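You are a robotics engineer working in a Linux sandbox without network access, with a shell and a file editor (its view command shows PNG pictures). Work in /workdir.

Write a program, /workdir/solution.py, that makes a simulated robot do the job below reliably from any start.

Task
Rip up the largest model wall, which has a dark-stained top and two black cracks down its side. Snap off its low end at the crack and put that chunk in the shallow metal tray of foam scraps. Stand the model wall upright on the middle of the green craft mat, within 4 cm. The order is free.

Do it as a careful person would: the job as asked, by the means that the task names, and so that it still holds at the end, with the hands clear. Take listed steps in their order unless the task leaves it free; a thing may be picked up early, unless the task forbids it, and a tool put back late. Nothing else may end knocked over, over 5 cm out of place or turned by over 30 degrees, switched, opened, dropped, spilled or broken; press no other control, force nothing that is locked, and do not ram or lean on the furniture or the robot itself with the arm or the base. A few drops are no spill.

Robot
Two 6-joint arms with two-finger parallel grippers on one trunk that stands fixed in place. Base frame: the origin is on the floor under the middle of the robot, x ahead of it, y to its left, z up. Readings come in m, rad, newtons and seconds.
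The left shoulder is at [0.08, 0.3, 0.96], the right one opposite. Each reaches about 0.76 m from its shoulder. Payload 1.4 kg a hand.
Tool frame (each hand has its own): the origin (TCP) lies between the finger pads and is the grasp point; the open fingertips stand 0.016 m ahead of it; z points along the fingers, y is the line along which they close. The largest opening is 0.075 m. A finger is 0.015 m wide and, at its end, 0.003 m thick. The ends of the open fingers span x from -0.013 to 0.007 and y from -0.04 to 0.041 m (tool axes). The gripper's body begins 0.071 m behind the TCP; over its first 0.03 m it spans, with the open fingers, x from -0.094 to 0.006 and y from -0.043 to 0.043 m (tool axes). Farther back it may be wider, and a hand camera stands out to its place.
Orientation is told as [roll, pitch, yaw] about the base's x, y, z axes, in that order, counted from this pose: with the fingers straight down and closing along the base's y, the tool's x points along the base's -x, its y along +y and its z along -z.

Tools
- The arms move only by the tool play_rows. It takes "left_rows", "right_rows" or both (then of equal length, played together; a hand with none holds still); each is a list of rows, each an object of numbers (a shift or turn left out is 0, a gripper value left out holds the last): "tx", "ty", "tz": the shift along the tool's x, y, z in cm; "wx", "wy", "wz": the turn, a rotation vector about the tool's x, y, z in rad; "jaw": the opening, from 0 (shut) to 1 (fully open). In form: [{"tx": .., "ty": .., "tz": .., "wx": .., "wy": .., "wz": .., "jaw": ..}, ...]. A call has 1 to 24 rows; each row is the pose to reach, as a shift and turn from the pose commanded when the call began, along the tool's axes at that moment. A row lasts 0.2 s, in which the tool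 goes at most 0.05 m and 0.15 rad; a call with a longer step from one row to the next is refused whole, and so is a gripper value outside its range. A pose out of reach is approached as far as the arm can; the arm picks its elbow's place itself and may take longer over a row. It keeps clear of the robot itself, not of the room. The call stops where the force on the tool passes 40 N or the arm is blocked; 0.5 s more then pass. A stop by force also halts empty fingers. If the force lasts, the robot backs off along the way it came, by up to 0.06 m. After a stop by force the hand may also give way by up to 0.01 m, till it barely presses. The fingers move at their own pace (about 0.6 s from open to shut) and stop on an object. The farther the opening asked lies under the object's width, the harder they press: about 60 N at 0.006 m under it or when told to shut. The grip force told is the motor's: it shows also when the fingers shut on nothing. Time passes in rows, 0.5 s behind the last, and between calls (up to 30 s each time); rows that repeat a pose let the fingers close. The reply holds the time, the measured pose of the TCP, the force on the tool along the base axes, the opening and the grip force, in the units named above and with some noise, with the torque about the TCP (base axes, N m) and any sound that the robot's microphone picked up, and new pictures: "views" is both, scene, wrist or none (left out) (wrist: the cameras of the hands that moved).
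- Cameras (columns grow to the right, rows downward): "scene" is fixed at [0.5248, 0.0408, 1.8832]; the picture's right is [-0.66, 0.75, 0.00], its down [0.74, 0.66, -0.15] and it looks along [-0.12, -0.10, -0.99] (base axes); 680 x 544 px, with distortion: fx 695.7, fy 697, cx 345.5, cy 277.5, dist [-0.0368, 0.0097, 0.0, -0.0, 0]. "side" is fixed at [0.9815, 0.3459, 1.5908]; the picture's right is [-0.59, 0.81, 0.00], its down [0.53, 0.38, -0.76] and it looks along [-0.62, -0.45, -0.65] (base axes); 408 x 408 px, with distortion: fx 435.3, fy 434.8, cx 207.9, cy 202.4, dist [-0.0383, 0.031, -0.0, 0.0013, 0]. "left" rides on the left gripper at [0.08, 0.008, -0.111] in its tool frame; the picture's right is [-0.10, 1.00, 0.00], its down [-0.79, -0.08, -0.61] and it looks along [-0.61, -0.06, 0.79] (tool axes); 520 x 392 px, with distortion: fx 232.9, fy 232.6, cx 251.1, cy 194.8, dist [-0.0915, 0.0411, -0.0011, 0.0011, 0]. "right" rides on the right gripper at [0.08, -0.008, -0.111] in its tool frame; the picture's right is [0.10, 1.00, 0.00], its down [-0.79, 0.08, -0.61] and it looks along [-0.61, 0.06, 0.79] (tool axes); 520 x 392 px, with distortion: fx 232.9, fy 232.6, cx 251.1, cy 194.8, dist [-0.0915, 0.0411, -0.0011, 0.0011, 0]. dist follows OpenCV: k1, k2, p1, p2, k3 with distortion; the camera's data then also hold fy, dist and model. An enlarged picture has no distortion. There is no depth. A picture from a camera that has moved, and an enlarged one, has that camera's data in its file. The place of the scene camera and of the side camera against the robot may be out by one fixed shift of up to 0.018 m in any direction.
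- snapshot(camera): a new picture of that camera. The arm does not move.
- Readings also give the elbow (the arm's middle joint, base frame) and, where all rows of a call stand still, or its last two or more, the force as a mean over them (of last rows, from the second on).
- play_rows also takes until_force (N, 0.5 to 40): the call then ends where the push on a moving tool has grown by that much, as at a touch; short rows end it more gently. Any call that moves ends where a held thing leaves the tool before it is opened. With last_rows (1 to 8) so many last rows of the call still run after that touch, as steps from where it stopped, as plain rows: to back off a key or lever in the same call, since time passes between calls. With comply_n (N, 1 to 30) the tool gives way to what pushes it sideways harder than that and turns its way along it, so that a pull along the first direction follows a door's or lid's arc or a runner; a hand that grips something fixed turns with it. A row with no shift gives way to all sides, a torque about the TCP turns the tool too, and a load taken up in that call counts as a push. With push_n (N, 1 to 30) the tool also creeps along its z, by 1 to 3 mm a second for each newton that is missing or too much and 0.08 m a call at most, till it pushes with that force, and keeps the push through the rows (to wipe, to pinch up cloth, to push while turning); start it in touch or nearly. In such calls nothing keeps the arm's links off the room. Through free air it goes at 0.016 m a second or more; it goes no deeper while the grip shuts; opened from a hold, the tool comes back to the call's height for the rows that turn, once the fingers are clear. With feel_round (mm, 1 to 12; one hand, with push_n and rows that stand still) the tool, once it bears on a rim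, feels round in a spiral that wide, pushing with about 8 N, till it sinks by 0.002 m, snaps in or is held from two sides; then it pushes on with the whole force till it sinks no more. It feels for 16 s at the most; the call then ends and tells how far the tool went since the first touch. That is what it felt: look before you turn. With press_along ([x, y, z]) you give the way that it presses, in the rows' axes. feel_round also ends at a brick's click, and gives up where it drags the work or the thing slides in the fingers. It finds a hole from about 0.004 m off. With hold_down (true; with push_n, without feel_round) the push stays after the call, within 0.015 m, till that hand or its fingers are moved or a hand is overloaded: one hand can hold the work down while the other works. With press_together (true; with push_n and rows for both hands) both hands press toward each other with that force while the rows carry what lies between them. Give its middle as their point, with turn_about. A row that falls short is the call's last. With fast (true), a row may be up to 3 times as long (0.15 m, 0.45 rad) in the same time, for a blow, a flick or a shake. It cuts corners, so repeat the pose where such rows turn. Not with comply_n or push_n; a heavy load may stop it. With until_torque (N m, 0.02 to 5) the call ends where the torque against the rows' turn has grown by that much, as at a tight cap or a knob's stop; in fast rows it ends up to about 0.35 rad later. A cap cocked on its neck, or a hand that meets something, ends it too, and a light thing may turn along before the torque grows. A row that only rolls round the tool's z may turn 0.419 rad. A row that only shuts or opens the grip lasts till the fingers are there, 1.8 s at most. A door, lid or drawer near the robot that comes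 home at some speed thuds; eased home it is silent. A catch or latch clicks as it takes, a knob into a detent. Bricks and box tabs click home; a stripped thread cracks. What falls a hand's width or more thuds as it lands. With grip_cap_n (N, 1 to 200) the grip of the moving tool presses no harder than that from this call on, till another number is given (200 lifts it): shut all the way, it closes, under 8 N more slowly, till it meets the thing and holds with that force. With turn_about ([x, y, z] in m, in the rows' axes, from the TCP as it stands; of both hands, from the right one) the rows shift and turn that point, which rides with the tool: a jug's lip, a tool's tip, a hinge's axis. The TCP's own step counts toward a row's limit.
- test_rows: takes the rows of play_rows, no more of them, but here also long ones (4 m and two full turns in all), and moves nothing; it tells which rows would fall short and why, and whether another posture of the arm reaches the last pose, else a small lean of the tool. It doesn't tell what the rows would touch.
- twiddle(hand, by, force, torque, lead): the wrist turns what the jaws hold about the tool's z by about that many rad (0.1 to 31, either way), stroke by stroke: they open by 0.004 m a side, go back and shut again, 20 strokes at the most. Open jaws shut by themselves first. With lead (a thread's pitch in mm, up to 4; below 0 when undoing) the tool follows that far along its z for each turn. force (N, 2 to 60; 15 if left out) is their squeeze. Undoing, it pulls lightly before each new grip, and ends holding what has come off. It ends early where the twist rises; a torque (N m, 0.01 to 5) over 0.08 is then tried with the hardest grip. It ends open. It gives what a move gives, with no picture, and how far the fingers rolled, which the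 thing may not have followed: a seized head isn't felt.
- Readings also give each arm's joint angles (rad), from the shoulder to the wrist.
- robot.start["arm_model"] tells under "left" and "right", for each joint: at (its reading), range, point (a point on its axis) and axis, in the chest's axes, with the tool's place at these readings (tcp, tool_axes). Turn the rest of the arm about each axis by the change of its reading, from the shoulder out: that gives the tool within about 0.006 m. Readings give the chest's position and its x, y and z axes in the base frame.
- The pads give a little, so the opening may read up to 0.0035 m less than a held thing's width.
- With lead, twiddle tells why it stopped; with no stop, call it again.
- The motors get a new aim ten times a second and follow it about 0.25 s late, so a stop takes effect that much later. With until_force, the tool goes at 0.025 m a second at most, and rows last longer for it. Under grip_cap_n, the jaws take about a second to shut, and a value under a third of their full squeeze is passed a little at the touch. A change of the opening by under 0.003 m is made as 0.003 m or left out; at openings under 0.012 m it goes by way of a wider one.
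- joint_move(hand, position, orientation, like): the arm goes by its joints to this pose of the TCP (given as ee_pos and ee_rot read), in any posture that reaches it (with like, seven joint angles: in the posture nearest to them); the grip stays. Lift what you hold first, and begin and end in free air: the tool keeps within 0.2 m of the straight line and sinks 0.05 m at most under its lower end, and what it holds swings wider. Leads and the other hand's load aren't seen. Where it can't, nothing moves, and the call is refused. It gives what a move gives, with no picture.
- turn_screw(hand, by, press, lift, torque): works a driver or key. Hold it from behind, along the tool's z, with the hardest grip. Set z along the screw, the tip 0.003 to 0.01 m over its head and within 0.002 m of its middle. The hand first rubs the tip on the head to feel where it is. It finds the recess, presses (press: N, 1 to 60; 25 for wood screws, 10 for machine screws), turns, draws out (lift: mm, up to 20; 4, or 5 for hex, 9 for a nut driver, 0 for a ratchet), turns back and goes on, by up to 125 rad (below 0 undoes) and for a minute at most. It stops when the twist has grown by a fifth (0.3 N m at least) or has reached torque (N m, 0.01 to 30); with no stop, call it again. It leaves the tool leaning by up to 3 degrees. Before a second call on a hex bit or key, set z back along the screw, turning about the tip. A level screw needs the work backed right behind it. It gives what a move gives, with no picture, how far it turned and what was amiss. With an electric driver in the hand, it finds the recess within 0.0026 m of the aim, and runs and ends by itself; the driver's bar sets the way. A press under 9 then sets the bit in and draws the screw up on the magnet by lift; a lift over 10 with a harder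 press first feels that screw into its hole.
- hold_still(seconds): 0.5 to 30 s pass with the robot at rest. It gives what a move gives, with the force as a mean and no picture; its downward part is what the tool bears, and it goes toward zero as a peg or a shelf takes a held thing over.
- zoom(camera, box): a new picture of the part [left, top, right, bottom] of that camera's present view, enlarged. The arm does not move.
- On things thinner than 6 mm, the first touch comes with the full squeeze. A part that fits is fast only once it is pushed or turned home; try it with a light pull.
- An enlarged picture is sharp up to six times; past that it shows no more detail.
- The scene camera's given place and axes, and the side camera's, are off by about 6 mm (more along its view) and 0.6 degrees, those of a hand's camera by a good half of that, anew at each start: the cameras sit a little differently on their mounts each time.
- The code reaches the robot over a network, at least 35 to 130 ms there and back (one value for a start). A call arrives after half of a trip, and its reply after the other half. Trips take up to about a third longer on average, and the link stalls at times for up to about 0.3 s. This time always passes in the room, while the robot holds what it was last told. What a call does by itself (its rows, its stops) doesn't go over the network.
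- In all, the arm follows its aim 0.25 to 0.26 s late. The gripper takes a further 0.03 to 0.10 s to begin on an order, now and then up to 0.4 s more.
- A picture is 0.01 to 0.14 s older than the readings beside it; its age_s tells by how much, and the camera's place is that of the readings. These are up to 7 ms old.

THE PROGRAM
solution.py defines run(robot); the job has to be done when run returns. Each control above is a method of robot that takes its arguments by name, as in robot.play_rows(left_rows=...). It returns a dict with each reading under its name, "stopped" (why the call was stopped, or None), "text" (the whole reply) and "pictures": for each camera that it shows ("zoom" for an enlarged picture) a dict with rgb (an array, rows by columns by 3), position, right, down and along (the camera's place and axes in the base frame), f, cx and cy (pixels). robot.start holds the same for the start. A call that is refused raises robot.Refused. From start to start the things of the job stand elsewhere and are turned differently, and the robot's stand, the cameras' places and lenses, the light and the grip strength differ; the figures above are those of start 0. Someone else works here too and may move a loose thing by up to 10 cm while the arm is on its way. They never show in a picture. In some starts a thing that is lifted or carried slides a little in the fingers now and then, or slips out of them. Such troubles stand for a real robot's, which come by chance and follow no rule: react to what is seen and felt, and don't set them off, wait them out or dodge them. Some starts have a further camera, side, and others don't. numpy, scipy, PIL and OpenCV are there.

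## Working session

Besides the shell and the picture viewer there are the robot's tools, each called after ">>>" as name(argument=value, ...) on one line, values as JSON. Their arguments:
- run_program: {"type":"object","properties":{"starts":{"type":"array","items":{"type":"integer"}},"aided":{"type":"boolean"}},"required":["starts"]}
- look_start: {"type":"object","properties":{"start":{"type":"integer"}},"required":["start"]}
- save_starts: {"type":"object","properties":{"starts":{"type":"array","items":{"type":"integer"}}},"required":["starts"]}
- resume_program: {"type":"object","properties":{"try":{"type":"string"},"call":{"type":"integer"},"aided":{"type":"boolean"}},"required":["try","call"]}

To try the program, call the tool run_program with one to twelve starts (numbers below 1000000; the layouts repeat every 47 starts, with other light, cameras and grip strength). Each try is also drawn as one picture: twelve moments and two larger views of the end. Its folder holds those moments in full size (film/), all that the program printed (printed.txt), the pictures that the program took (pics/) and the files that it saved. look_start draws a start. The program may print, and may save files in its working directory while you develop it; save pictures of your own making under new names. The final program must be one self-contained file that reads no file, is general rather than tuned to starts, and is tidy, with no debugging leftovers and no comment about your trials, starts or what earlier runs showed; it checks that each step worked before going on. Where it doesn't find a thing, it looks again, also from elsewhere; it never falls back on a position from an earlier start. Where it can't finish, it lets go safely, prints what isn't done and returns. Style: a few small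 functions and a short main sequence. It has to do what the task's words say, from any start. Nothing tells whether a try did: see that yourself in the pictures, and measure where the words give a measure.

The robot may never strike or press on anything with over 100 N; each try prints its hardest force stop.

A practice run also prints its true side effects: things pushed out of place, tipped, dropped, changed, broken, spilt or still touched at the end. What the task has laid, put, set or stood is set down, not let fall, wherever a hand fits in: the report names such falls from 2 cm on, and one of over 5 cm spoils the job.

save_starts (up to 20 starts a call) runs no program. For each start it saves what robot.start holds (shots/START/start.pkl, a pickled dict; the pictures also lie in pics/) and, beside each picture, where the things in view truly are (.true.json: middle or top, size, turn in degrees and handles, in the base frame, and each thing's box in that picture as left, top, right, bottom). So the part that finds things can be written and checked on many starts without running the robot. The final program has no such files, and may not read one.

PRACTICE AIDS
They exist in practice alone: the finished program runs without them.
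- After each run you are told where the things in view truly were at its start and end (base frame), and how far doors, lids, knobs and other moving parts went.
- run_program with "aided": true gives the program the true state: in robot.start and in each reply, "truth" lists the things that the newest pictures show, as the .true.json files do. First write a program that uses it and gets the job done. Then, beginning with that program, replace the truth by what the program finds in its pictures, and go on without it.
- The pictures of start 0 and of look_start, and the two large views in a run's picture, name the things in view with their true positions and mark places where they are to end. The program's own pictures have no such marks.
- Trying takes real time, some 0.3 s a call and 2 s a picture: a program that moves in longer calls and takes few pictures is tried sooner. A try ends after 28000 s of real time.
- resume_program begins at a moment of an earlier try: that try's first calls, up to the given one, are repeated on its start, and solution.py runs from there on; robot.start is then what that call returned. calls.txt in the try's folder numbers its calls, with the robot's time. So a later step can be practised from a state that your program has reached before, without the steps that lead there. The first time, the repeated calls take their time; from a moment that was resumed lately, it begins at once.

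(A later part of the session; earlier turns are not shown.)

>>> run_program(starts=[157,158,159,160,161,162,163,164,165,166,167,168])

```text
start 157: the program ran to its end; ended at 183 s after 130 calls; force stops 0; side effects: none; picture: runs/087_start157/film.png
truly, at the start (base frame, m): cracked wall end middle [0.69, -0.08, 0.88], turned -168.0 degrees; scrap tray middle [0.583, 0.178, 0.871], turned -3.0 degrees; model wall middle [0.627, -0.094, 0.895], turned -168.0 degrees; middle of the craft mat top [0.662, -0.204, 0.863], turned 90.0 degrees; red paint brush middle [0.459, -0.182, 0.867], turned 91.0 degrees; black paint bottle middle [0.5, 0.3, 0.909], turned 65.0 degrees; dryer heat switch middle [0.581, -0.374, 0.902], slid to 0.01 (shut 0.0, open 0.02); lid middle [0.5, 0.3, 0.953], turned 65.0 degrees; white paint bottle middle [0.508, 0.358, 0.909], turned 77.0 degrees; lid middle [0.508, 0.358, 0.953], turned 77.0 degrees; grey paint bottle middle [0.5, 0.416, 0.909], turned 89.0 degrees; dryer speed switch middle [0.587, -0.426, 0.91], slid to 0.0 (shut 0.0, open 0.02); lid middle [0.5, 0.416, 0.953], turned 89.0 degrees; foam offcut middle [0.548, 0.19, 0.869], turned -93.0 degrees; umber paint bottle middle [0.508, 0.474, 0.909], turned 101.0 degrees; lid middle [0.508, 0.474, 0.953], turned 101.0 degrees
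truly, at the end (base frame, m): cracked wall end middle [0.574, 0.176, 0.881], turned 2.0 degrees; scrap tray middle [0.583, 0.178, 0.871], turned -3.0 degrees; model wall middle [0.66, -0.182, 0.895], turned 177.0 degrees; middle of the craft mat top [0.662, -0.204, 0.863], turned 90.0 degrees; lid middle [0.508, 0.358, 0.953], turned 77.0 degrees; lid middle [0.5, 0.3, 0.953], turned 65.0 degrees; white paint bottle middle [0.508, 0.358, 0.909], turned 77.0 degrees; black paint bottle middle [0.5, 0.3, 0.909], turned 65.0 degrees; red paint brush middle [0.459, -0.182, 0.867], turned 91.0 degrees; dryer heat switch middle [0.581, -0.374, 0.902], slid to 0.01 (shut 0.0, open 0.02); dryer speed switch middle [0.587, -0.426, 0.91], slid to 0.0 (shut 0.0, open 0.02); foam offcut middle [0.549, 0.19, 0.869], turned -93.0 degrees; small model wall middle [0.62, 0.33, 0.889], turned -84.0 degrees; foam offcut middle [0.552, 0.16, 0.869], turned -93.0 degrees; hair dryer middle [0.637, -0.419, 0.9], turned 6.0 degrees; bare foam block middle [0.66, 0.47, 0.892], turned -102.0 degrees
truly, parts that move: dryer heat switch slides from 0 (shut) to 20 (open) mm: 10 at the start, 10 to 10 on the way, 10 at the end; dryer speed switch slides from 0 (shut) to 20 (open) mm: 0 at the start, 0 to 0 on the way, 0 at the end

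start 158: the program ran to its end; ended at 241 s after 167 calls; force stops 0; side effects: none; picture: runs/087_start158/film.png
truly, at the start (base frame, m): cracked wall end middle [0.619, -0.153, 0.88], turned 10.0 degrees; scrap tray middle [0.593, 0.141, 0.871], turned 16.0 degrees; model wall middle [0.682, -0.142, 0.895], turned 10.0 degrees; middle of the craft mat top [0.662, -0.254, 0.863], turned 90.0 degrees; red paint brush middle [0.459, -0.232, 0.867], turned 91.0 degrees; black paint bottle middle [0.5, 0.25, 0.909], turned 65.0 degrees; white paint bottle middle [0.508, 0.308, 0.909], turned 77.0 degrees; grey paint bottle middle [0.5, 0.366, 0.909], turned 89.0 degrees; lid middle [0.5, 0.25, 0.953], turned 65.0 degrees; lid middle [0.508, 0.308, 0.953], turned 77.0 degrees; lid middle [0.5, 0.366, 0.953], turned 89.0 degrees; dryer heat switch middle [0.581, -0.424, 0.902], slid to 0.01 (shut 0.0, open 0.02); umber paint bottle middle [0.508, 0.424, 0.909], turned 101.0 degrees; lid middle [0.508, 0.424, 0.953], turned 101.0 degrees; dryer speed switch middle [0.587, -0.476, 0.91], slid to 0.0 (shut 0.0, open 0.02); ochre paint bottle middle [0.5, 0.482, 0.909], turned 113.0 degrees
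truly, at the end (base frame, m): cracked wall end middle [0.589, 0.137, 0.881], turned 15.0 degrees; scrap tray middle [0.594, 0.141, 0.871], turned 16.0 degrees; model wall middle [0.658, -0.238, 0.895], turned -178.0 degrees; middle of the craft mat top [0.662, -0.254, 0.863], turned 90.0 degrees; lid middle [0.5, 0.366, 0.953], turned 89.0 degrees; lid middle [0.508, 0.308, 0.953], turned 77.0 degrees; lid middle [0.508, 0.424, 0.953], turned 101.0 degrees; grey paint bottle middle [0.5, 0.366, 0.909], turned 89.0 degrees; lid middle [0.5, 0.25, 0.953], turned 65.0 degrees; lid middle [0.5, 0.482, 0.953], turned 113.0 degrees; white paint bottle middle [0.508, 0.308, 0.909], turned 77.0 degrees; umber paint bottle middle [0.508, 0.424, 0.909], turned 101.0 degrees; black paint bottle middle [0.5, 0.25, 0.909], turned 65.0 degrees; ochre paint bottle middle [0.5, 0.482, 0.909], turned 113.0 degrees; red paint brush middle [0.459, -0.232, 0.867], turned 91.0 degrees; dryer heat switch middle [0.581, -0.424, 0.902], slid to 0.01 (shut 0.0, open 0.02)
truly, parts that move: dryer heat switch slides from 0 (shut) to 20 (open) mm: 10 at the start, 10 to 10 on the way, 10 at the end; dryer speed switch slides from 0 (shut) to 20 (open) mm: 0 at the start, 0 to 0 on the way, 0 at the end

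start 159: the program ran to its end; ended at 239 s after 162 calls; force stops 0; side effects: none; picture: runs/087_start159/film.png
truly, at the start (base frame, m): cracked wall end middle [0.476, -0.104, 0.88], turned -60.0 degrees; scrap tray middle [0.553, 0.2, 0.871], turned -82.0 degrees; model wall middle [0.508, -0.16, 0.895], turned -60.0 degrees; middle of the craft mat top [0.612, -0.204, 0.863], turned 90.0 degrees; red paint brush middle [0.409, -0.182, 0.867], turned 91.0 degrees; black paint bottle middle [0.45, 0.3, 0.909], turned 65.0 degrees; dryer heat switch middle [0.531, -0.374, 0.902], slid to 0.01 (shut 0.0, open 0.02); lid middle [0.45, 0.3, 0.953], turned 65.0 degrees; white paint bottle middle [0.458, 0.358, 0.909], turned 77.0 degrees; lid middle [0.458, 0.358, 0.953], turned 77.0 degrees; grey paint bottle middle [0.45, 0.416, 0.909], turned 89.0 degrees; dryer speed switch middle [0.537, -0.426, 0.91], slid to 0.0 (shut 0.0, open 0.02); lid middle [0.45, 0.416, 0.953], turned 89.0 degrees; umber paint bottle middle [0.458, 0.474, 0.909], turned 101.0 degrees; craft mat middle [0.612, -0.204, 0.861], turned 90.0 degrees; foam offcut middle [0.529, 0.227, 0.869], turned -172.0 degrees
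truly, at the end (base frame, m): cracked wall end middle [0.545, 0.191, 0.881], turned 47.0 degrees; scrap tray middle [0.553, 0.2, 0.871], turned -82.0 degrees; model wall middle [0.612, -0.191, 0.895], turned 176.0 degrees; middle of the craft mat top [0.612, -0.204, 0.863], turned 90.0 degrees; lid middle [0.458, 0.358, 0.953], turned 77.0 degrees; lid middle [0.45, 0.416, 0.953], turned 89.0 degrees; lid middle [0.45, 0.3, 0.953], turned 65.0 degrees; white paint bottle middle [0.458, 0.358, 0.909], turned 77.0 degrees; grey paint bottle middle [0.45, 0.416, 0.909], turned 89.0 degrees; black paint bottle middle [0.45, 0.3, 0.909], turned 65.0 degrees; lid middle [0.458, 0.474, 0.953], turned 101.0 degrees; umber paint bottle middle [0.458, 0.474, 0.909], turned 101.0 degrees; lid middle [0.45, 0.532, 0.953], turned 113.0 degrees; dryer heat switch middle [0.531, -0.374, 0.902], slid to 0.01 (shut 0.0, open 0.02); ochre paint bottle middle [0.45, 0.532, 0.909], turned 113.0 degrees; red paint brush middle [0.409, -0.182, 0.867], turned 91.0 degrees
truly, parts that move: dryer heat switch slides from 0 (shut) to 20 (open) mm: 10 at the start, 10 to 10 on the way, 10 at the end; dryer speed switch slides from 0 (shut) to 20 (open) mm: 0 at the start, 0 to 0 on the way, 0 at the end
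Trouble: stopped in row 15 (right hand): the held thing left the tool; the commanded pose is now the measured one

start 160: the program ran to its end; ended at 194 s after 137 calls; force stops 0; side effects: none; picture: runs/087_start160/film.png
truly, at the start (base frame, m): cracked wall end middle [0.571, -0.092, 0.88], turned -100.0 degrees; scrap tray middle [0.59, 0.193, 0.871], turned -81.0 degrees; model wall middle [0.56, -0.155, 0.895], turned -100.0 degrees; middle of the craft mat top [0.662, -0.204, 0.863], turned 90.0 degrees; red paint brush middle [0.459, -0.182, 0.867], turned 91.0 degrees; black paint bottle middle [0.5, 0.3, 0.909], turned 65.0 degrees; dryer heat switch middle [0.581, -0.374, 0.902], slid to 0.01 (shut 0.0, open 0.02); lid middle [0.5, 0.3, 0.953], turned 65.0 degrees; white paint bottle middle [0.508, 0.358, 0.909], turned 77.0 degrees; lid middle [0.508, 0.358, 0.953], turned 77.0 degrees; grey paint bottle middle [0.5, 0.416, 0.909], turned 89.0 degrees; dryer speed switch middle [0.587, -0.426, 0.91], slid to 0.0 (shut 0.0, open 0.02); lid middle [0.5, 0.416, 0.953], turned 89.0 degrees; umber paint bottle middle [0.508, 0.474, 0.909], turned 101.0 degrees; foam offcut middle [0.566, 0.22, 0.869], turned -171.0 degrees; lid middle [0.508, 0.474, 0.953], turned 101.0 degrees
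truly, at the end (base frame, m): cracked wall end middle [0.58, 0.197, 0.881], turned -20.0 degrees; scrap tray middle [0.59, 0.193, 0.871], turned -81.0 degrees; model wall middle [0.668, -0.183, 0.895], turned 179.0 degrees; middle of the craft mat top [0.662, -0.204, 0.863], turned 90.0 degrees; lid middle [0.508, 0.358, 0.953], turned 77.0 degrees; lid middle [0.5, 0.416, 0.953], turned 89.0 degrees; lid middle [0.5, 0.3, 0.953], turned 65.0 degrees; white paint bottle middle [0.508, 0.358, 0.909], turned 77.0 degrees; grey paint bottle middle [0.5, 0.416, 0.909], turned 89.0 degrees; black paint bottle middle [0.5, 0.3, 0.909], turned 65.0 degrees; lid middle [0.508, 0.474, 0.953], turned 101.0 degrees; umber paint bottle middle [0.508, 0.474, 0.909], turned 101.0 degrees; red paint brush middle [0.459, -0.182, 0.867], turned 91.0 degrees; ochre paint bottle middle [0.5, 0.532, 0.909], turned 113.0 degrees; dryer heat switch middle [0.581, -0.374, 0.902], slid to 0.01 (shut 0.0, open 0.02); dryer speed switch middle [0.587, -0.426, 0.91], slid to 0.0 (shut 0.0, open 0.02)
truly, parts that move: dryer heat switch slides from 0 (shut) to 20 (open) mm: 10 at the start, 10 to 10 on the way, 10 at the end; dryer speed switch slides from 0 (shut) to 20 (open) mm: 0 at the start, 0 to 0 on the way, 0 at the end

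start 161: the program ran to its end; ended at 182 s after 128 calls; force stops 0; side effects: none; picture: runs/087_start161/film.png
truly, at the start (base frame, m): cracked wall end middle [0.716, -0.074, 0.88], turned 163.0 degrees; scrap tray middle [0.57, 0.23, 0.871], turned 180.0 degrees; model wall middle [0.655, -0.055, 0.895], turned 163.0 degrees; middle of the craft mat top [0.662, -0.154, 0.863], turned 90.0 degrees; dryer heat switch middle [0.581, -0.324, 0.902], slid to 0.01 (shut 0.0, open 0.02); red paint brush middle [0.459, -0.132, 0.867], turned 91.0 degrees; black paint bottle middle [0.5, 0.35, 0.909], turned 65.0 degrees; dryer speed switch middle [0.587, -0.376, 0.91], slid to 0.0 (shut 0.0, open 0.02); lid middle [0.5, 0.35, 0.953], turned 65.0 degrees; white paint bottle middle [0.508, 0.408, 0.909], turned 77.0 degrees; foam offcut middle [0.53, 0.241, 0.869], turned 90.0 degrees; lid middle [0.508, 0.408, 0.953], turned 77.0 degrees; grey paint bottle middle [0.5, 0.466, 0.909], turned 89.0 degrees; hair dryer middle [0.637, -0.369, 0.9], turned 6.0 degrees; lid middle [0.5, 0.466, 0.953], turned 89.0 degrees; umber paint bottle middle [0.508, 0.524, 0.909], turned 101.0 degrees
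truly, at the end (base frame, m): cracked wall end middle [0.576, 0.227, 0.881], turned 1.0 degrees; scrap tray middle [0.571, 0.23, 0.871], turned 180.0 degrees; model wall middle [0.652, -0.137, 0.895], turned -179.0 degrees; middle of the craft mat top [0.662, -0.154, 0.863], turned 90.0 degrees; lid middle [0.5, 0.35, 0.953], turned 65.0 degrees; lid middle [0.508, 0.408, 0.953], turned 77.0 degrees; lid middle [0.5, 0.466, 0.953], turned 89.0 degrees; black paint bottle middle [0.5, 0.35, 0.909], turned 65.0 degrees; white paint bottle middle [0.508, 0.408, 0.909], turned 77.0 degrees; grey paint bottle middle [0.5, 0.466, 0.909], turned 89.0 degrees; lid middle [0.508, 0.524, 0.953], turned 101.0 degrees; umber paint bottle middle [0.508, 0.524, 0.909], turned 101.0 degrees; lid middle [0.5, 0.582, 0.953], turned 113.0 degrees; foam offcut middle [0.531, 0.241, 0.869], turned 90.0 degrees; dryer speed switch middle [0.587, -0.376, 0.91], slid to 0.0 (shut 0.0, open 0.02); dryer heat switch middle [0.581, -0.324, 0.902], slid to 0.01 (shut 0.0, open 0.02)
truly, parts that move: dryer heat switch slides from 0 (shut) to 20 (open) mm: 10 at the start, 10 to 10 on the way, 10 at the end; dryer speed switch slides from 0 (shut) to 20 (open) mm: 0 at the start, 0 to 0 on the way, 0 at the end

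start 162: the program ran to its end; ended at 190 s after 140 calls; force stops 0; side effects: none; picture: runs/087_start162/film.png
truly, at the start (base frame, m): cracked wall end middle [0.439, -0.07, 0.88], turned -14.0 degrees; scrap tray middle [0.41, 0.243, 0.871], turned 161.0 degrees; model wall middle [0.501, -0.086, 0.895], turned -14.0 degrees; middle of the craft mat top [0.562, -0.154, 0.863], turned 90.0 degrees; foam offcut middle [0.376, 0.266, 0.869], turned 71.0 degrees; dryer heat switch middle [0.481, -0.324, 0.902], slid to 0.01 (shut 0.0, open 0.02); dryer speed switch middle [0.487, -0.376, 0.91], slid to 0.0 (shut 0.0, open 0.02); black paint bottle middle [0.4, 0.35, 0.909], turned 65.0 degrees; foam offcut middle [0.44, 0.222, 0.869], turned 71.0 degrees; foam offcut middle [0.445, 0.252, 0.869], turned 71.0 degrees; lid middle [0.4, 0.35, 0.953], turned 65.0 degrees; hair dryer middle [0.537, -0.369, 0.9], turned 6.0 degrees; red paint brush middle [0.359, -0.132, 0.867], turned 91.0 degrees; white paint bottle middle [0.408, 0.408, 0.909], turned 77.0 degrees; lid middle [0.408, 0.408, 0.953], turned 77.0 degrees; long palette middle [0.443, 0.084, 0.864], turned 90.0 degrees
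truly, at the end (base frame, m): cracked wall end middle [0.401, 0.249, 0.881], turned -23.0 degrees; scrap tray middle [0.41, 0.243, 0.871], turned 161.0 degrees; model wall middle [0.545, -0.148, 0.895], turned -176.0 degrees; middle of the craft mat top [0.562, -0.154, 0.863], turned 90.0 degrees; lid middle [0.4, 0.35, 0.953], turned 65.0 degrees; lid middle [0.408, 0.408, 0.953], turned 77.0 degrees; black paint bottle middle [0.4, 0.35, 0.909], turned 65.0 degrees; lid middle [0.4, 0.466, 0.953], turned 89.0 degrees; white paint bottle middle [0.408, 0.408, 0.909], turned 77.0 degrees; grey paint bottle middle [0.4, 0.466, 0.909], turned 89.0 degrees; foam offcut middle [0.376, 0.266, 0.869], turned 71.0 degrees; lid middle [0.408, 0.524, 0.953], turned 101.0 degrees; dryer speed switch middle [0.487, -0.376, 0.91], slid to 0.0 (shut 0.0, open 0.02); dryer heat switch middle [0.481, -0.324, 0.902], slid to 0.01 (shut 0.0, open 0.02); umber paint bottle middle [0.408, 0.524, 0.909], turned 101.0 degrees; foam offcut middle [0.445, 0.252, 0.869], turned 71.0 degrees
truly, parts that move: dryer heat switch slides from 0 (shut) to 20 (open) mm: 10 at the start, 10 to 10 on the way, 10 at the end; dryer speed switch slides from 0 (shut) to 20 (open) mm: 0 at the start, 0 to 0 on the way, 0 at the end

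start 163: the program ran to its end; ended at 187 s after 133 calls; force stops 0; side effects: none; picture: runs/087_start163/film.png
truly, at the start (base frame, m): cracked wall end middle [0.501, -0.209, 0.88], turned 71.0 degrees; scrap tray middle [0.547, 0.146, 0.871], turned -173.0 degrees; model wall middle [0.522, -0.148, 0.895], turned 71.0 degrees; middle of the craft mat top [0.662, -0.254, 0.863], turned 90.0 degrees; red paint brush middle [0.459, -0.232, 0.867], turned 91.0 degrees; black paint bottle middle [0.5, 0.25, 0.909], turned 65.0 degrees; white paint bottle middle [0.508, 0.308, 0.909], turned 77.0 degrees; grey paint bottle middle [0.5, 0.366, 0.909], turned 89.0 degrees; lid middle [0.5, 0.25, 0.953], turned 65.0 degrees; lid middle [0.508, 0.308, 0.953], turned 77.0 degrees; lid middle [0.5, 0.366, 0.953], turned 89.0 degrees; dryer heat switch middle [0.581, -0.424, 0.902], slid to 0.01 (shut 0.0, open 0.02); umber paint bottle middle [0.508, 0.424, 0.909], turned 101.0 degrees; lid middle [0.508, 0.424, 0.953], turned 101.0 degrees; foam offcut middle [0.506, 0.152, 0.869], turned 97.0 degrees; dryer speed switch middle [0.587, -0.476, 0.91], slid to 0.0 (shut 0.0, open 0.02)
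truly, at the end (base frame, m): cracked wall end middle [0.539, 0.142, 0.881], turned 11.0 degrees; scrap tray middle [0.547, 0.146, 0.871], turned -173.0 degrees; model wall middle [0.658, -0.244, 0.895], turned -178.0 degrees; middle of the craft mat top [0.662, -0.254, 0.863], turned 90.0 degrees; lid middle [0.5, 0.366, 0.953], turned 89.0 degrees; lid middle [0.508, 0.308, 0.953], turned 77.0 degrees; lid middle [0.508, 0.424, 0.953], turned 101.0 degrees; grey paint bottle middle [0.5, 0.366, 0.909], turned 89.0 degrees; lid middle [0.5, 0.25, 0.953], turned 65.0 degrees; white paint bottle middle [0.508, 0.308, 0.909], turned 77.0 degrees; umber paint bottle middle [0.508, 0.424, 0.909], turned 101.0 degrees; black paint bottle middle [0.5, 0.25, 0.909], turned 65.0 degrees; ochre paint bottle middle [0.5, 0.482, 0.909], turned 113.0 degrees; red paint brush middle [0.459, -0.232, 0.867], turned 91.0 degrees; dryer heat switch middle [0.581, -0.424, 0.902], slid to 0.01 (shut 0.0, open 0.02); dryer speed switch middle [0.587, -0.476, 0.91], slid to 0.0 (shut 0.0, open 0.02)
truly, parts that move: dryer heat switch slides from 0 (shut) to 20 (open) mm: 10 at the start, 10 to 10 on the way, 10 at the end; dryer speed switch slides from 0 (shut) to 20 (open) mm: 0 at the start, 0 to 0 on the way, 0 at the end

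start 164: the program ran to its end; ended at 187 s after 132 calls; force stops 0; side effects: none; picture: runs/087_start164/film.png
truly, at the start (base frame, m): cracked wall end middle [0.656, -0.075, 0.88], turned -123.0 degrees; scrap tray middle [0.495, 0.212, 0.871], turned 177.0 degrees; model wall middle [0.621, -0.129, 0.895], turned -123.0 degrees; middle of the craft mat top [0.612, -0.204, 0.863], turned 90.0 degrees; red paint brush middle [0.409, -0.182, 0.867], turned 91.0 degrees; black paint bottle middle [0.45, 0.3, 0.909], turned 65.0 degrees; dryer heat switch middle [0.531, -0.374, 0.902], slid to 0.01 (shut 0.0, open 0.02); lid middle [0.45, 0.3, 0.953], turned 65.0 degrees; white paint bottle middle [0.458, 0.358, 0.909], turned 77.0 degrees; foam offcut middle [0.456, 0.225, 0.869], turned 87.0 degrees; lid middle [0.458, 0.358, 0.953], turned 77.0 degrees; dryer speed switch middle [0.537, -0.426, 0.91], slid to 0.0 (shut 0.0, open 0.02); grey paint bottle middle [0.45, 0.416, 0.909], turned 89.0 degrees; lid middle [0.45, 0.416, 0.953], turned 89.0 degrees; foam offcut middle [0.526, 0.23, 0.869], turned 87.0 degrees; umber paint bottle middle [0.458, 0.474, 0.909], turned 101.0 degrees
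truly, at the end (base frame, m): cracked wall end middle [0.488, 0.213, 0.881], turned 0.0 degrees; scrap tray middle [0.495, 0.212, 0.871], turned 177.0 degrees; model wall middle [0.6, -0.187, 0.895], turned -179.0 degrees; middle of the craft mat top [0.612, -0.204, 0.863], turned 90.0 degrees; lid middle [0.458, 0.358, 0.953], turned 77.0 degrees; lid middle [0.45, 0.3, 0.953], turned 65.0 degrees; lid middle [0.45, 0.416, 0.953], turned 89.0 degrees; white paint bottle middle [0.458, 0.358, 0.909], turned 77.0 degrees; black paint bottle middle [0.45, 0.3, 0.909], turned 65.0 degrees; grey paint bottle middle [0.45, 0.416, 0.909], turned 89.0 degrees; lid middle [0.458, 0.474, 0.953], turned 101.0 degrees; umber paint bottle middle [0.458, 0.474, 0.909], turned 101.0 degrees; lid middle [0.45, 0.532, 0.953], turned 113.0 degrees; foam offcut middle [0.456, 0.225, 0.869], turned 87.0 degrees; dryer heat switch middle [0.531, -0.374, 0.902], slid to 0.01 (shut 0.0, open 0.02); ochre paint bottle middle [0.45, 0.532, 0.909], turned 113.0 degrees
truly, parts that move: dryer heat switch slides from 0 (shut) to 20 (open) mm: 10 at the start, 10 to 10 on the way, 10 at the end; dryer speed switch slides from 0 (shut) to 20 (open) mm: 0 at the start, 0 to 0 on the way, 0 at the end

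start 165: the program ran to its end; ended at 188 s after 130 calls; force stops 0; side effects: none; picture: runs/087_start165/film.png
truly, at the start (base frame, m): cracked wall end middle [0.573, -0.064, 0.88], turned -121.0 degrees; scrap tray middle [0.599, 0.257, 0.871], turned -93.0 degrees; model wall middle [0.54, -0.119, 0.895], turned -121.0 degrees; middle of the craft mat top [0.662, -0.154, 0.863], turned 90.0 degrees; red paint brush middle [0.459, -0.132, 0.867], turned 91.0 degrees; dryer heat switch middle [0.581, -0.324, 0.902], slid to 0.01 (shut 0.0, open 0.02); black paint bottle middle [0.5, 0.35, 0.909], turned 65.0 degrees; lid middle [0.5, 0.35, 0.953], turned 65.0 degrees; white paint bottle middle [0.508, 0.408, 0.909], turned 77.0 degrees; lid middle [0.508, 0.408, 0.953], turned 77.0 degrees; grey paint bottle middle [0.5, 0.466, 0.909], turned 89.0 degrees; hair dryer middle [0.637, -0.369, 0.9], turned 6.0 degrees; lid middle [0.5, 0.466, 0.953], turned 89.0 degrees; foam offcut middle [0.581, 0.288, 0.869], turned 177.0 degrees; foam offcut middle [0.586, 0.218, 0.869], turned 177.0 degrees; umber paint bottle middle [0.508, 0.524, 0.909], turned 101.0 degrees
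truly, at the end (base frame, m): cracked wall end middle [0.601, 0.256, 0.881], turned 48.0 degrees; scrap tray middle [0.601, 0.258, 0.871], turned -92.0 degrees; model wall middle [0.661, -0.138, 0.895], turned 179.0 degrees; middle of the craft mat top [0.662, -0.154, 0.863], turned 90.0 degrees; lid middle [0.5, 0.35, 0.953], turned 65.0 degrees; lid middle [0.508, 0.408, 0.953], turned 77.0 degrees; lid middle [0.5, 0.466, 0.953], turned 89.0 degrees; black paint bottle middle [0.5, 0.35, 0.909], turned 65.0 degrees; white paint bottle middle [0.508, 0.408, 0.909], turned 77.0 degrees; grey paint bottle middle [0.5, 0.466, 0.909], turned 89.0 degrees; lid middle [0.508, 0.524, 0.953], turned 101.0 degrees; umber paint bottle middle [0.508, 0.524, 0.909], turned 101.0 degrees; lid middle [0.5, 0.582, 0.953], turned 113.0 degrees; dryer speed switch middle [0.587, -0.376, 0.91], slid to 0.0 (shut 0.0, open 0.02); dryer heat switch middle [0.581, -0.324, 0.902], slid to 0.01 (shut 0.0, open 0.02); ochre paint bottle middle [0.5, 0.582, 0.909], turned 113.0 degrees
truly, parts that move: dryer heat switch slides from 0 (shut) to 20 (open) mm: 10 at the start, 10 to 10 on the way, 10 at the end; dryer speed switch slides from 0 (shut) to 20 (open) mm: 0 at the start, 0 to 0 on the way, 0 at the end

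start 166: the program ran to its end; ended at 177 s after 131 calls; force stops 0; side effects: none; picture: runs/087_start166/film.png
truly, at the start (base frame, m): cracked wall end middle [0.403, -0.105, 0.88], turned -38.0 degrees; scrap tray middle [0.481, 0.216, 0.871], turned 5.0 degrees; model wall middle [0.454, -0.144, 0.895], turned -38.0 degrees; middle of the craft mat top [0.562, -0.204, 0.863], turned 90.0 degrees; foam offcut middle [0.445, 0.223, 0.869], turned -84.0 degrees; foam offcut middle [0.453, 0.194, 0.869], turned -85.0 degrees; black paint bottle middle [0.4, 0.3, 0.909], turned 65.0 degrees; lid middle [0.4, 0.3, 0.953], turned 65.0 degrees; dryer heat switch middle [0.481, -0.374, 0.902], slid to 0.01 (shut 0.0, open 0.02); red paint brush middle [0.359, -0.182, 0.867], turned 91.0 degrees; foam offcut middle [0.522, 0.209, 0.869], turned -85.0 degrees; foam offcut middle [0.38, 0.082, 0.861], turned 140.0 degrees; white paint bottle middle [0.408, 0.358, 0.909], turned 77.0 degrees; lid middle [0.408, 0.358, 0.953], turned 77.0 degrees; dryer speed switch middle [0.487, -0.426, 0.91], slid to 0.0 (shut 0.0, open 0.02); small model wall middle [0.52, 0.33, 0.889], turned -84.0 degrees
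truly, at the end (base frame, m): cracked wall end middle [0.474, 0.216, 0.881], turned 0.0 degrees; scrap tray middle [0.482, 0.216, 0.871], turned 5.0 degrees; model wall middle [0.558, -0.185, 0.895], turned 179.0 degrees; middle of the craft mat top [0.562, -0.204, 0.863], turned 90.0 degrees; lid middle [0.408, 0.358, 0.953], turned 77.0 degrees; lid middle [0.4, 0.416, 0.953], turned 89.0 degrees; lid middle [0.4, 0.3, 0.953], turned 65.0 degrees; white paint bottle middle [0.408, 0.358, 0.909], turned 77.0 degrees; grey paint bottle middle [0.4, 0.416, 0.909], turned 89.0 degrees; lid middle [0.408, 0.474, 0.953], turned 101.0 degrees; black paint bottle middle [0.4, 0.3, 0.909], turned 65.0 degrees; umber paint bottle middle [0.408, 0.474, 0.909], turned 101.0 degrees; lid middle [0.4, 0.532, 0.953], turned 113.0 degrees; dryer heat switch middle [0.481, -0.374, 0.902], slid to 0.01 (shut 0.0, open 0.02); dryer speed switch middle [0.487, -0.426, 0.91], slid to 0.0 (shut 0.0, open 0.02); ochre paint bottle middle [0.4, 0.532, 0.909], turned 113.0 degrees
truly, parts that move: dryer heat switch slides from 0 (shut) to 20 (open) mm: 10 at the start, 10 to 10 on the way, 10 at the end; dryer speed switch slides from 0 (shut) to 20 (open) mm: 0 at the start, 0 to 0 on the way, 0 at the end

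start 167: the program ran to its end; ended at 208 s after 155 calls; force stops 0; side effects: none; picture: runs/087_start167/film.png
truly, at the start (base frame, m): cracked wall end middle [0.529, -0.113, 0.88], turned 124.0 degrees; scrap tray middle [0.445, 0.232, 0.871], turned 171.0 degrees; model wall middle [0.493, -0.059, 0.895], turned 124.0 degrees; middle of the craft mat top [0.562, -0.154, 0.863], turned 90.0 degrees; dryer heat switch middle [0.481, -0.324, 0.902], slid to 0.01 (shut 0.0, open 0.02); foam offcut middle [0.407, 0.249, 0.869], turned 81.0 degrees; black paint bottle middle [0.4, 0.35, 0.909], turned 65.0 degrees; lid middle [0.4, 0.35, 0.953], turned 65.0 degrees; foam offcut middle [0.478, 0.247, 0.869], turned 81.0 degrees; hair dryer middle [0.537, -0.369, 0.9], turned 6.0 degrees; foam offcut middle [0.479, 0.217, 0.869], turned 81.0 degrees; red paint brush middle [0.359, -0.132, 0.867], turned 91.0 degrees; white paint bottle middle [0.408, 0.408, 0.909], turned 77.0 degrees; lid middle [0.408, 0.408, 0.953], turned 77.0 degrees; craft mat middle [0.562, -0.154, 0.861], turned 90.0 degrees; long palette middle [0.443, 0.084, 0.864], turned 90.0 degrees
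truly, at the end (base frame, m): cracked wall end middle [0.457, 0.23, 0.876], turned -7.0 degrees; scrap tray middle [0.445, 0.232, 0.871], turned 171.0 degrees; model wall middle [0.562, -0.136, 0.895], turned 178.0 degrees; middle of the craft mat top [0.562, -0.154, 0.863], turned 90.0 degrees; lid middle [0.4, 0.35, 0.953], turned 65.0 degrees; lid middle [0.408, 0.408, 0.953], turned 77.0 degrees; black paint bottle middle [0.4, 0.35, 0.909], turned 65.0 degrees; white paint bottle middle [0.408, 0.408, 0.909], turned 77.0 degrees; grey paint bottle middle [0.4, 0.466, 0.909], turned 89.0 degrees; foam offcut middle [0.408, 0.249, 0.869], turned 81.0 degrees; dryer speed switch middle [0.487, -0.376, 0.91], slid to 0.0 (shut 0.0, open 0.02); dryer heat switch middle [0.481, -0.324, 0.902], slid to 0.01 (shut 0.0, open 0.02); lid middle [0.4, 0.582, 0.953], turned 113.0 degrees; foam offcut middle [0.479, 0.247, 0.869], turned 81.0 degrees; small model wall middle [0.52, 0.38, 0.889], turned -84.0 degrees; hair dryer middle [0.537, -0.369, 0.9], turned 6.0 degrees
truly, parts that move: dryer heat switch slides from 0 (shut) to 20 (open) mm: 10 at the start, 10 to 10 on the way, 10 at the end; dryer speed switch slides from 0 (shut) to 20 (open) mm: 0 at the start, 0 to 0 on the way, 0 at the end
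Trouble: stopped in row 7 (right hand): the held thing left the tool; the commanded pose is now the measured one

start 168: the program ran to its end; ended at 206 s after 138 calls; force stops 0; side effects: none; picture: runs/087_start168/film.png
truly, at the start (base frame, m): cracked wall end middle [0.596, -0.051, 0.88], turned -110.0 degrees; scrap tray middle [0.469, 0.24, 0.871], turned 13.0 degrees; model wall middle [0.574, -0.111, 0.895], turned -110.0 degrees; middle of the craft mat top [0.562, -0.154, 0.863], turned 90.0 degrees; dryer heat switch middle [0.481, -0.324, 0.902], slid to 0.01 (shut 0.0, open 0.02); dryer speed switch middle [0.487, -0.376, 0.91], slid to 0.0 (shut 0.0, open 0.02); foam offcut middle [0.432, 0.242, 0.869], turned -77.0 degrees; black paint bottle middle [0.4, 0.35, 0.909], turned 65.0 degrees; foam offcut middle [0.444, 0.214, 0.869], turned -77.0 degrees; lid middle [0.4, 0.35, 0.953], turned 65.0 degrees; hair dryer middle [0.537, -0.369, 0.9], turned 6.0 degrees; red paint brush middle [0.359, -0.132, 0.867], turned 91.0 degrees; white paint bottle middle [0.408, 0.408, 0.909], turned 77.0 degrees; lid middle [0.408, 0.408, 0.953], turned 77.0 degrees; foam offcut middle [0.51, 0.238, 0.869], turned -77.0 degrees; long palette middle [0.443, 0.084, 0.864], turned 90.0 degrees
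truly, at the end (base frame, m): cracked wall end middle [0.483, 0.241, 0.869], turned 146.0 degrees; scrap tray middle [0.469, 0.24, 0.871], turned 13.0 degrees; model wall middle [0.556, -0.131, 0.895], turned -180.0 degrees; middle of the craft mat top [0.562, -0.154, 0.863], turned 90.0 degrees; lid middle [0.4, 0.35, 0.953], turned 65.0 degrees; lid middle [0.408, 0.408, 0.953], turned 77.0 degrees; black paint bottle middle [0.4, 0.35, 0.909], turned 65.0 degrees; lid middle [0.4, 0.466, 0.953], turned 89.0 degrees; white paint bottle middle [0.408, 0.408, 0.909], turned 77.0 degrees; grey paint bottle middle [0.4, 0.466, 0.909], turned 89.0 degrees; lid middle [0.408, 0.524, 0.953], turned 101.0 degrees; dryer speed switch middle [0.487, -0.376, 0.91], slid to 0.0 (shut 0.0, open 0.02); dryer heat switch middle [0.481, -0.324, 0.902], slid to 0.01 (shut 0.0, open 0.02); umber paint bottle middle [0.408, 0.524, 0.909], turned 101.0 degrees; foam offcut middle [0.432, 0.242, 0.869], turned -77.0 degrees; foam offcut middle [0.441, 0.214, 0.869], turned -77.0 degrees
truly, parts that move: dryer heat switch slides from 0 (shut) to 20 (open) mm: 10 at the start, 10 to 10 on the way, 10 at the end; dryer speed switch slides from 0 (shut) to 20 (open) mm: 0 at the start, 0 to 0 on the way, 0 at the end
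Trouble: the wall is not where it was
```

```bash
cd /workdir && cmp solution.py dev/sol_087.py && cmp solution.py runs/087_start168/solution.py && echo same; ls runs/087_start168/film; cat runs/087_start1{59,67,68}/printed.txt; grep -il "thud" runs/087_*/calls.txt
```

```text
same
00_0s.png
01_8s.png
02_32s.png
03_49s.png
04_61s.png
05_86s.png
06_101s.png
07_122s.png
08_137s.png
09_159s.png
10_192s.png
11_206s.png
Trouble: stopped in row 15 (right hand): the held thing left the tool; the commanded pose is now the measured one
Trouble: stopped in row 7 (right hand): the held thing left the tool; the commanded pose is now the measured one
Trouble: the wall is not where it was
```

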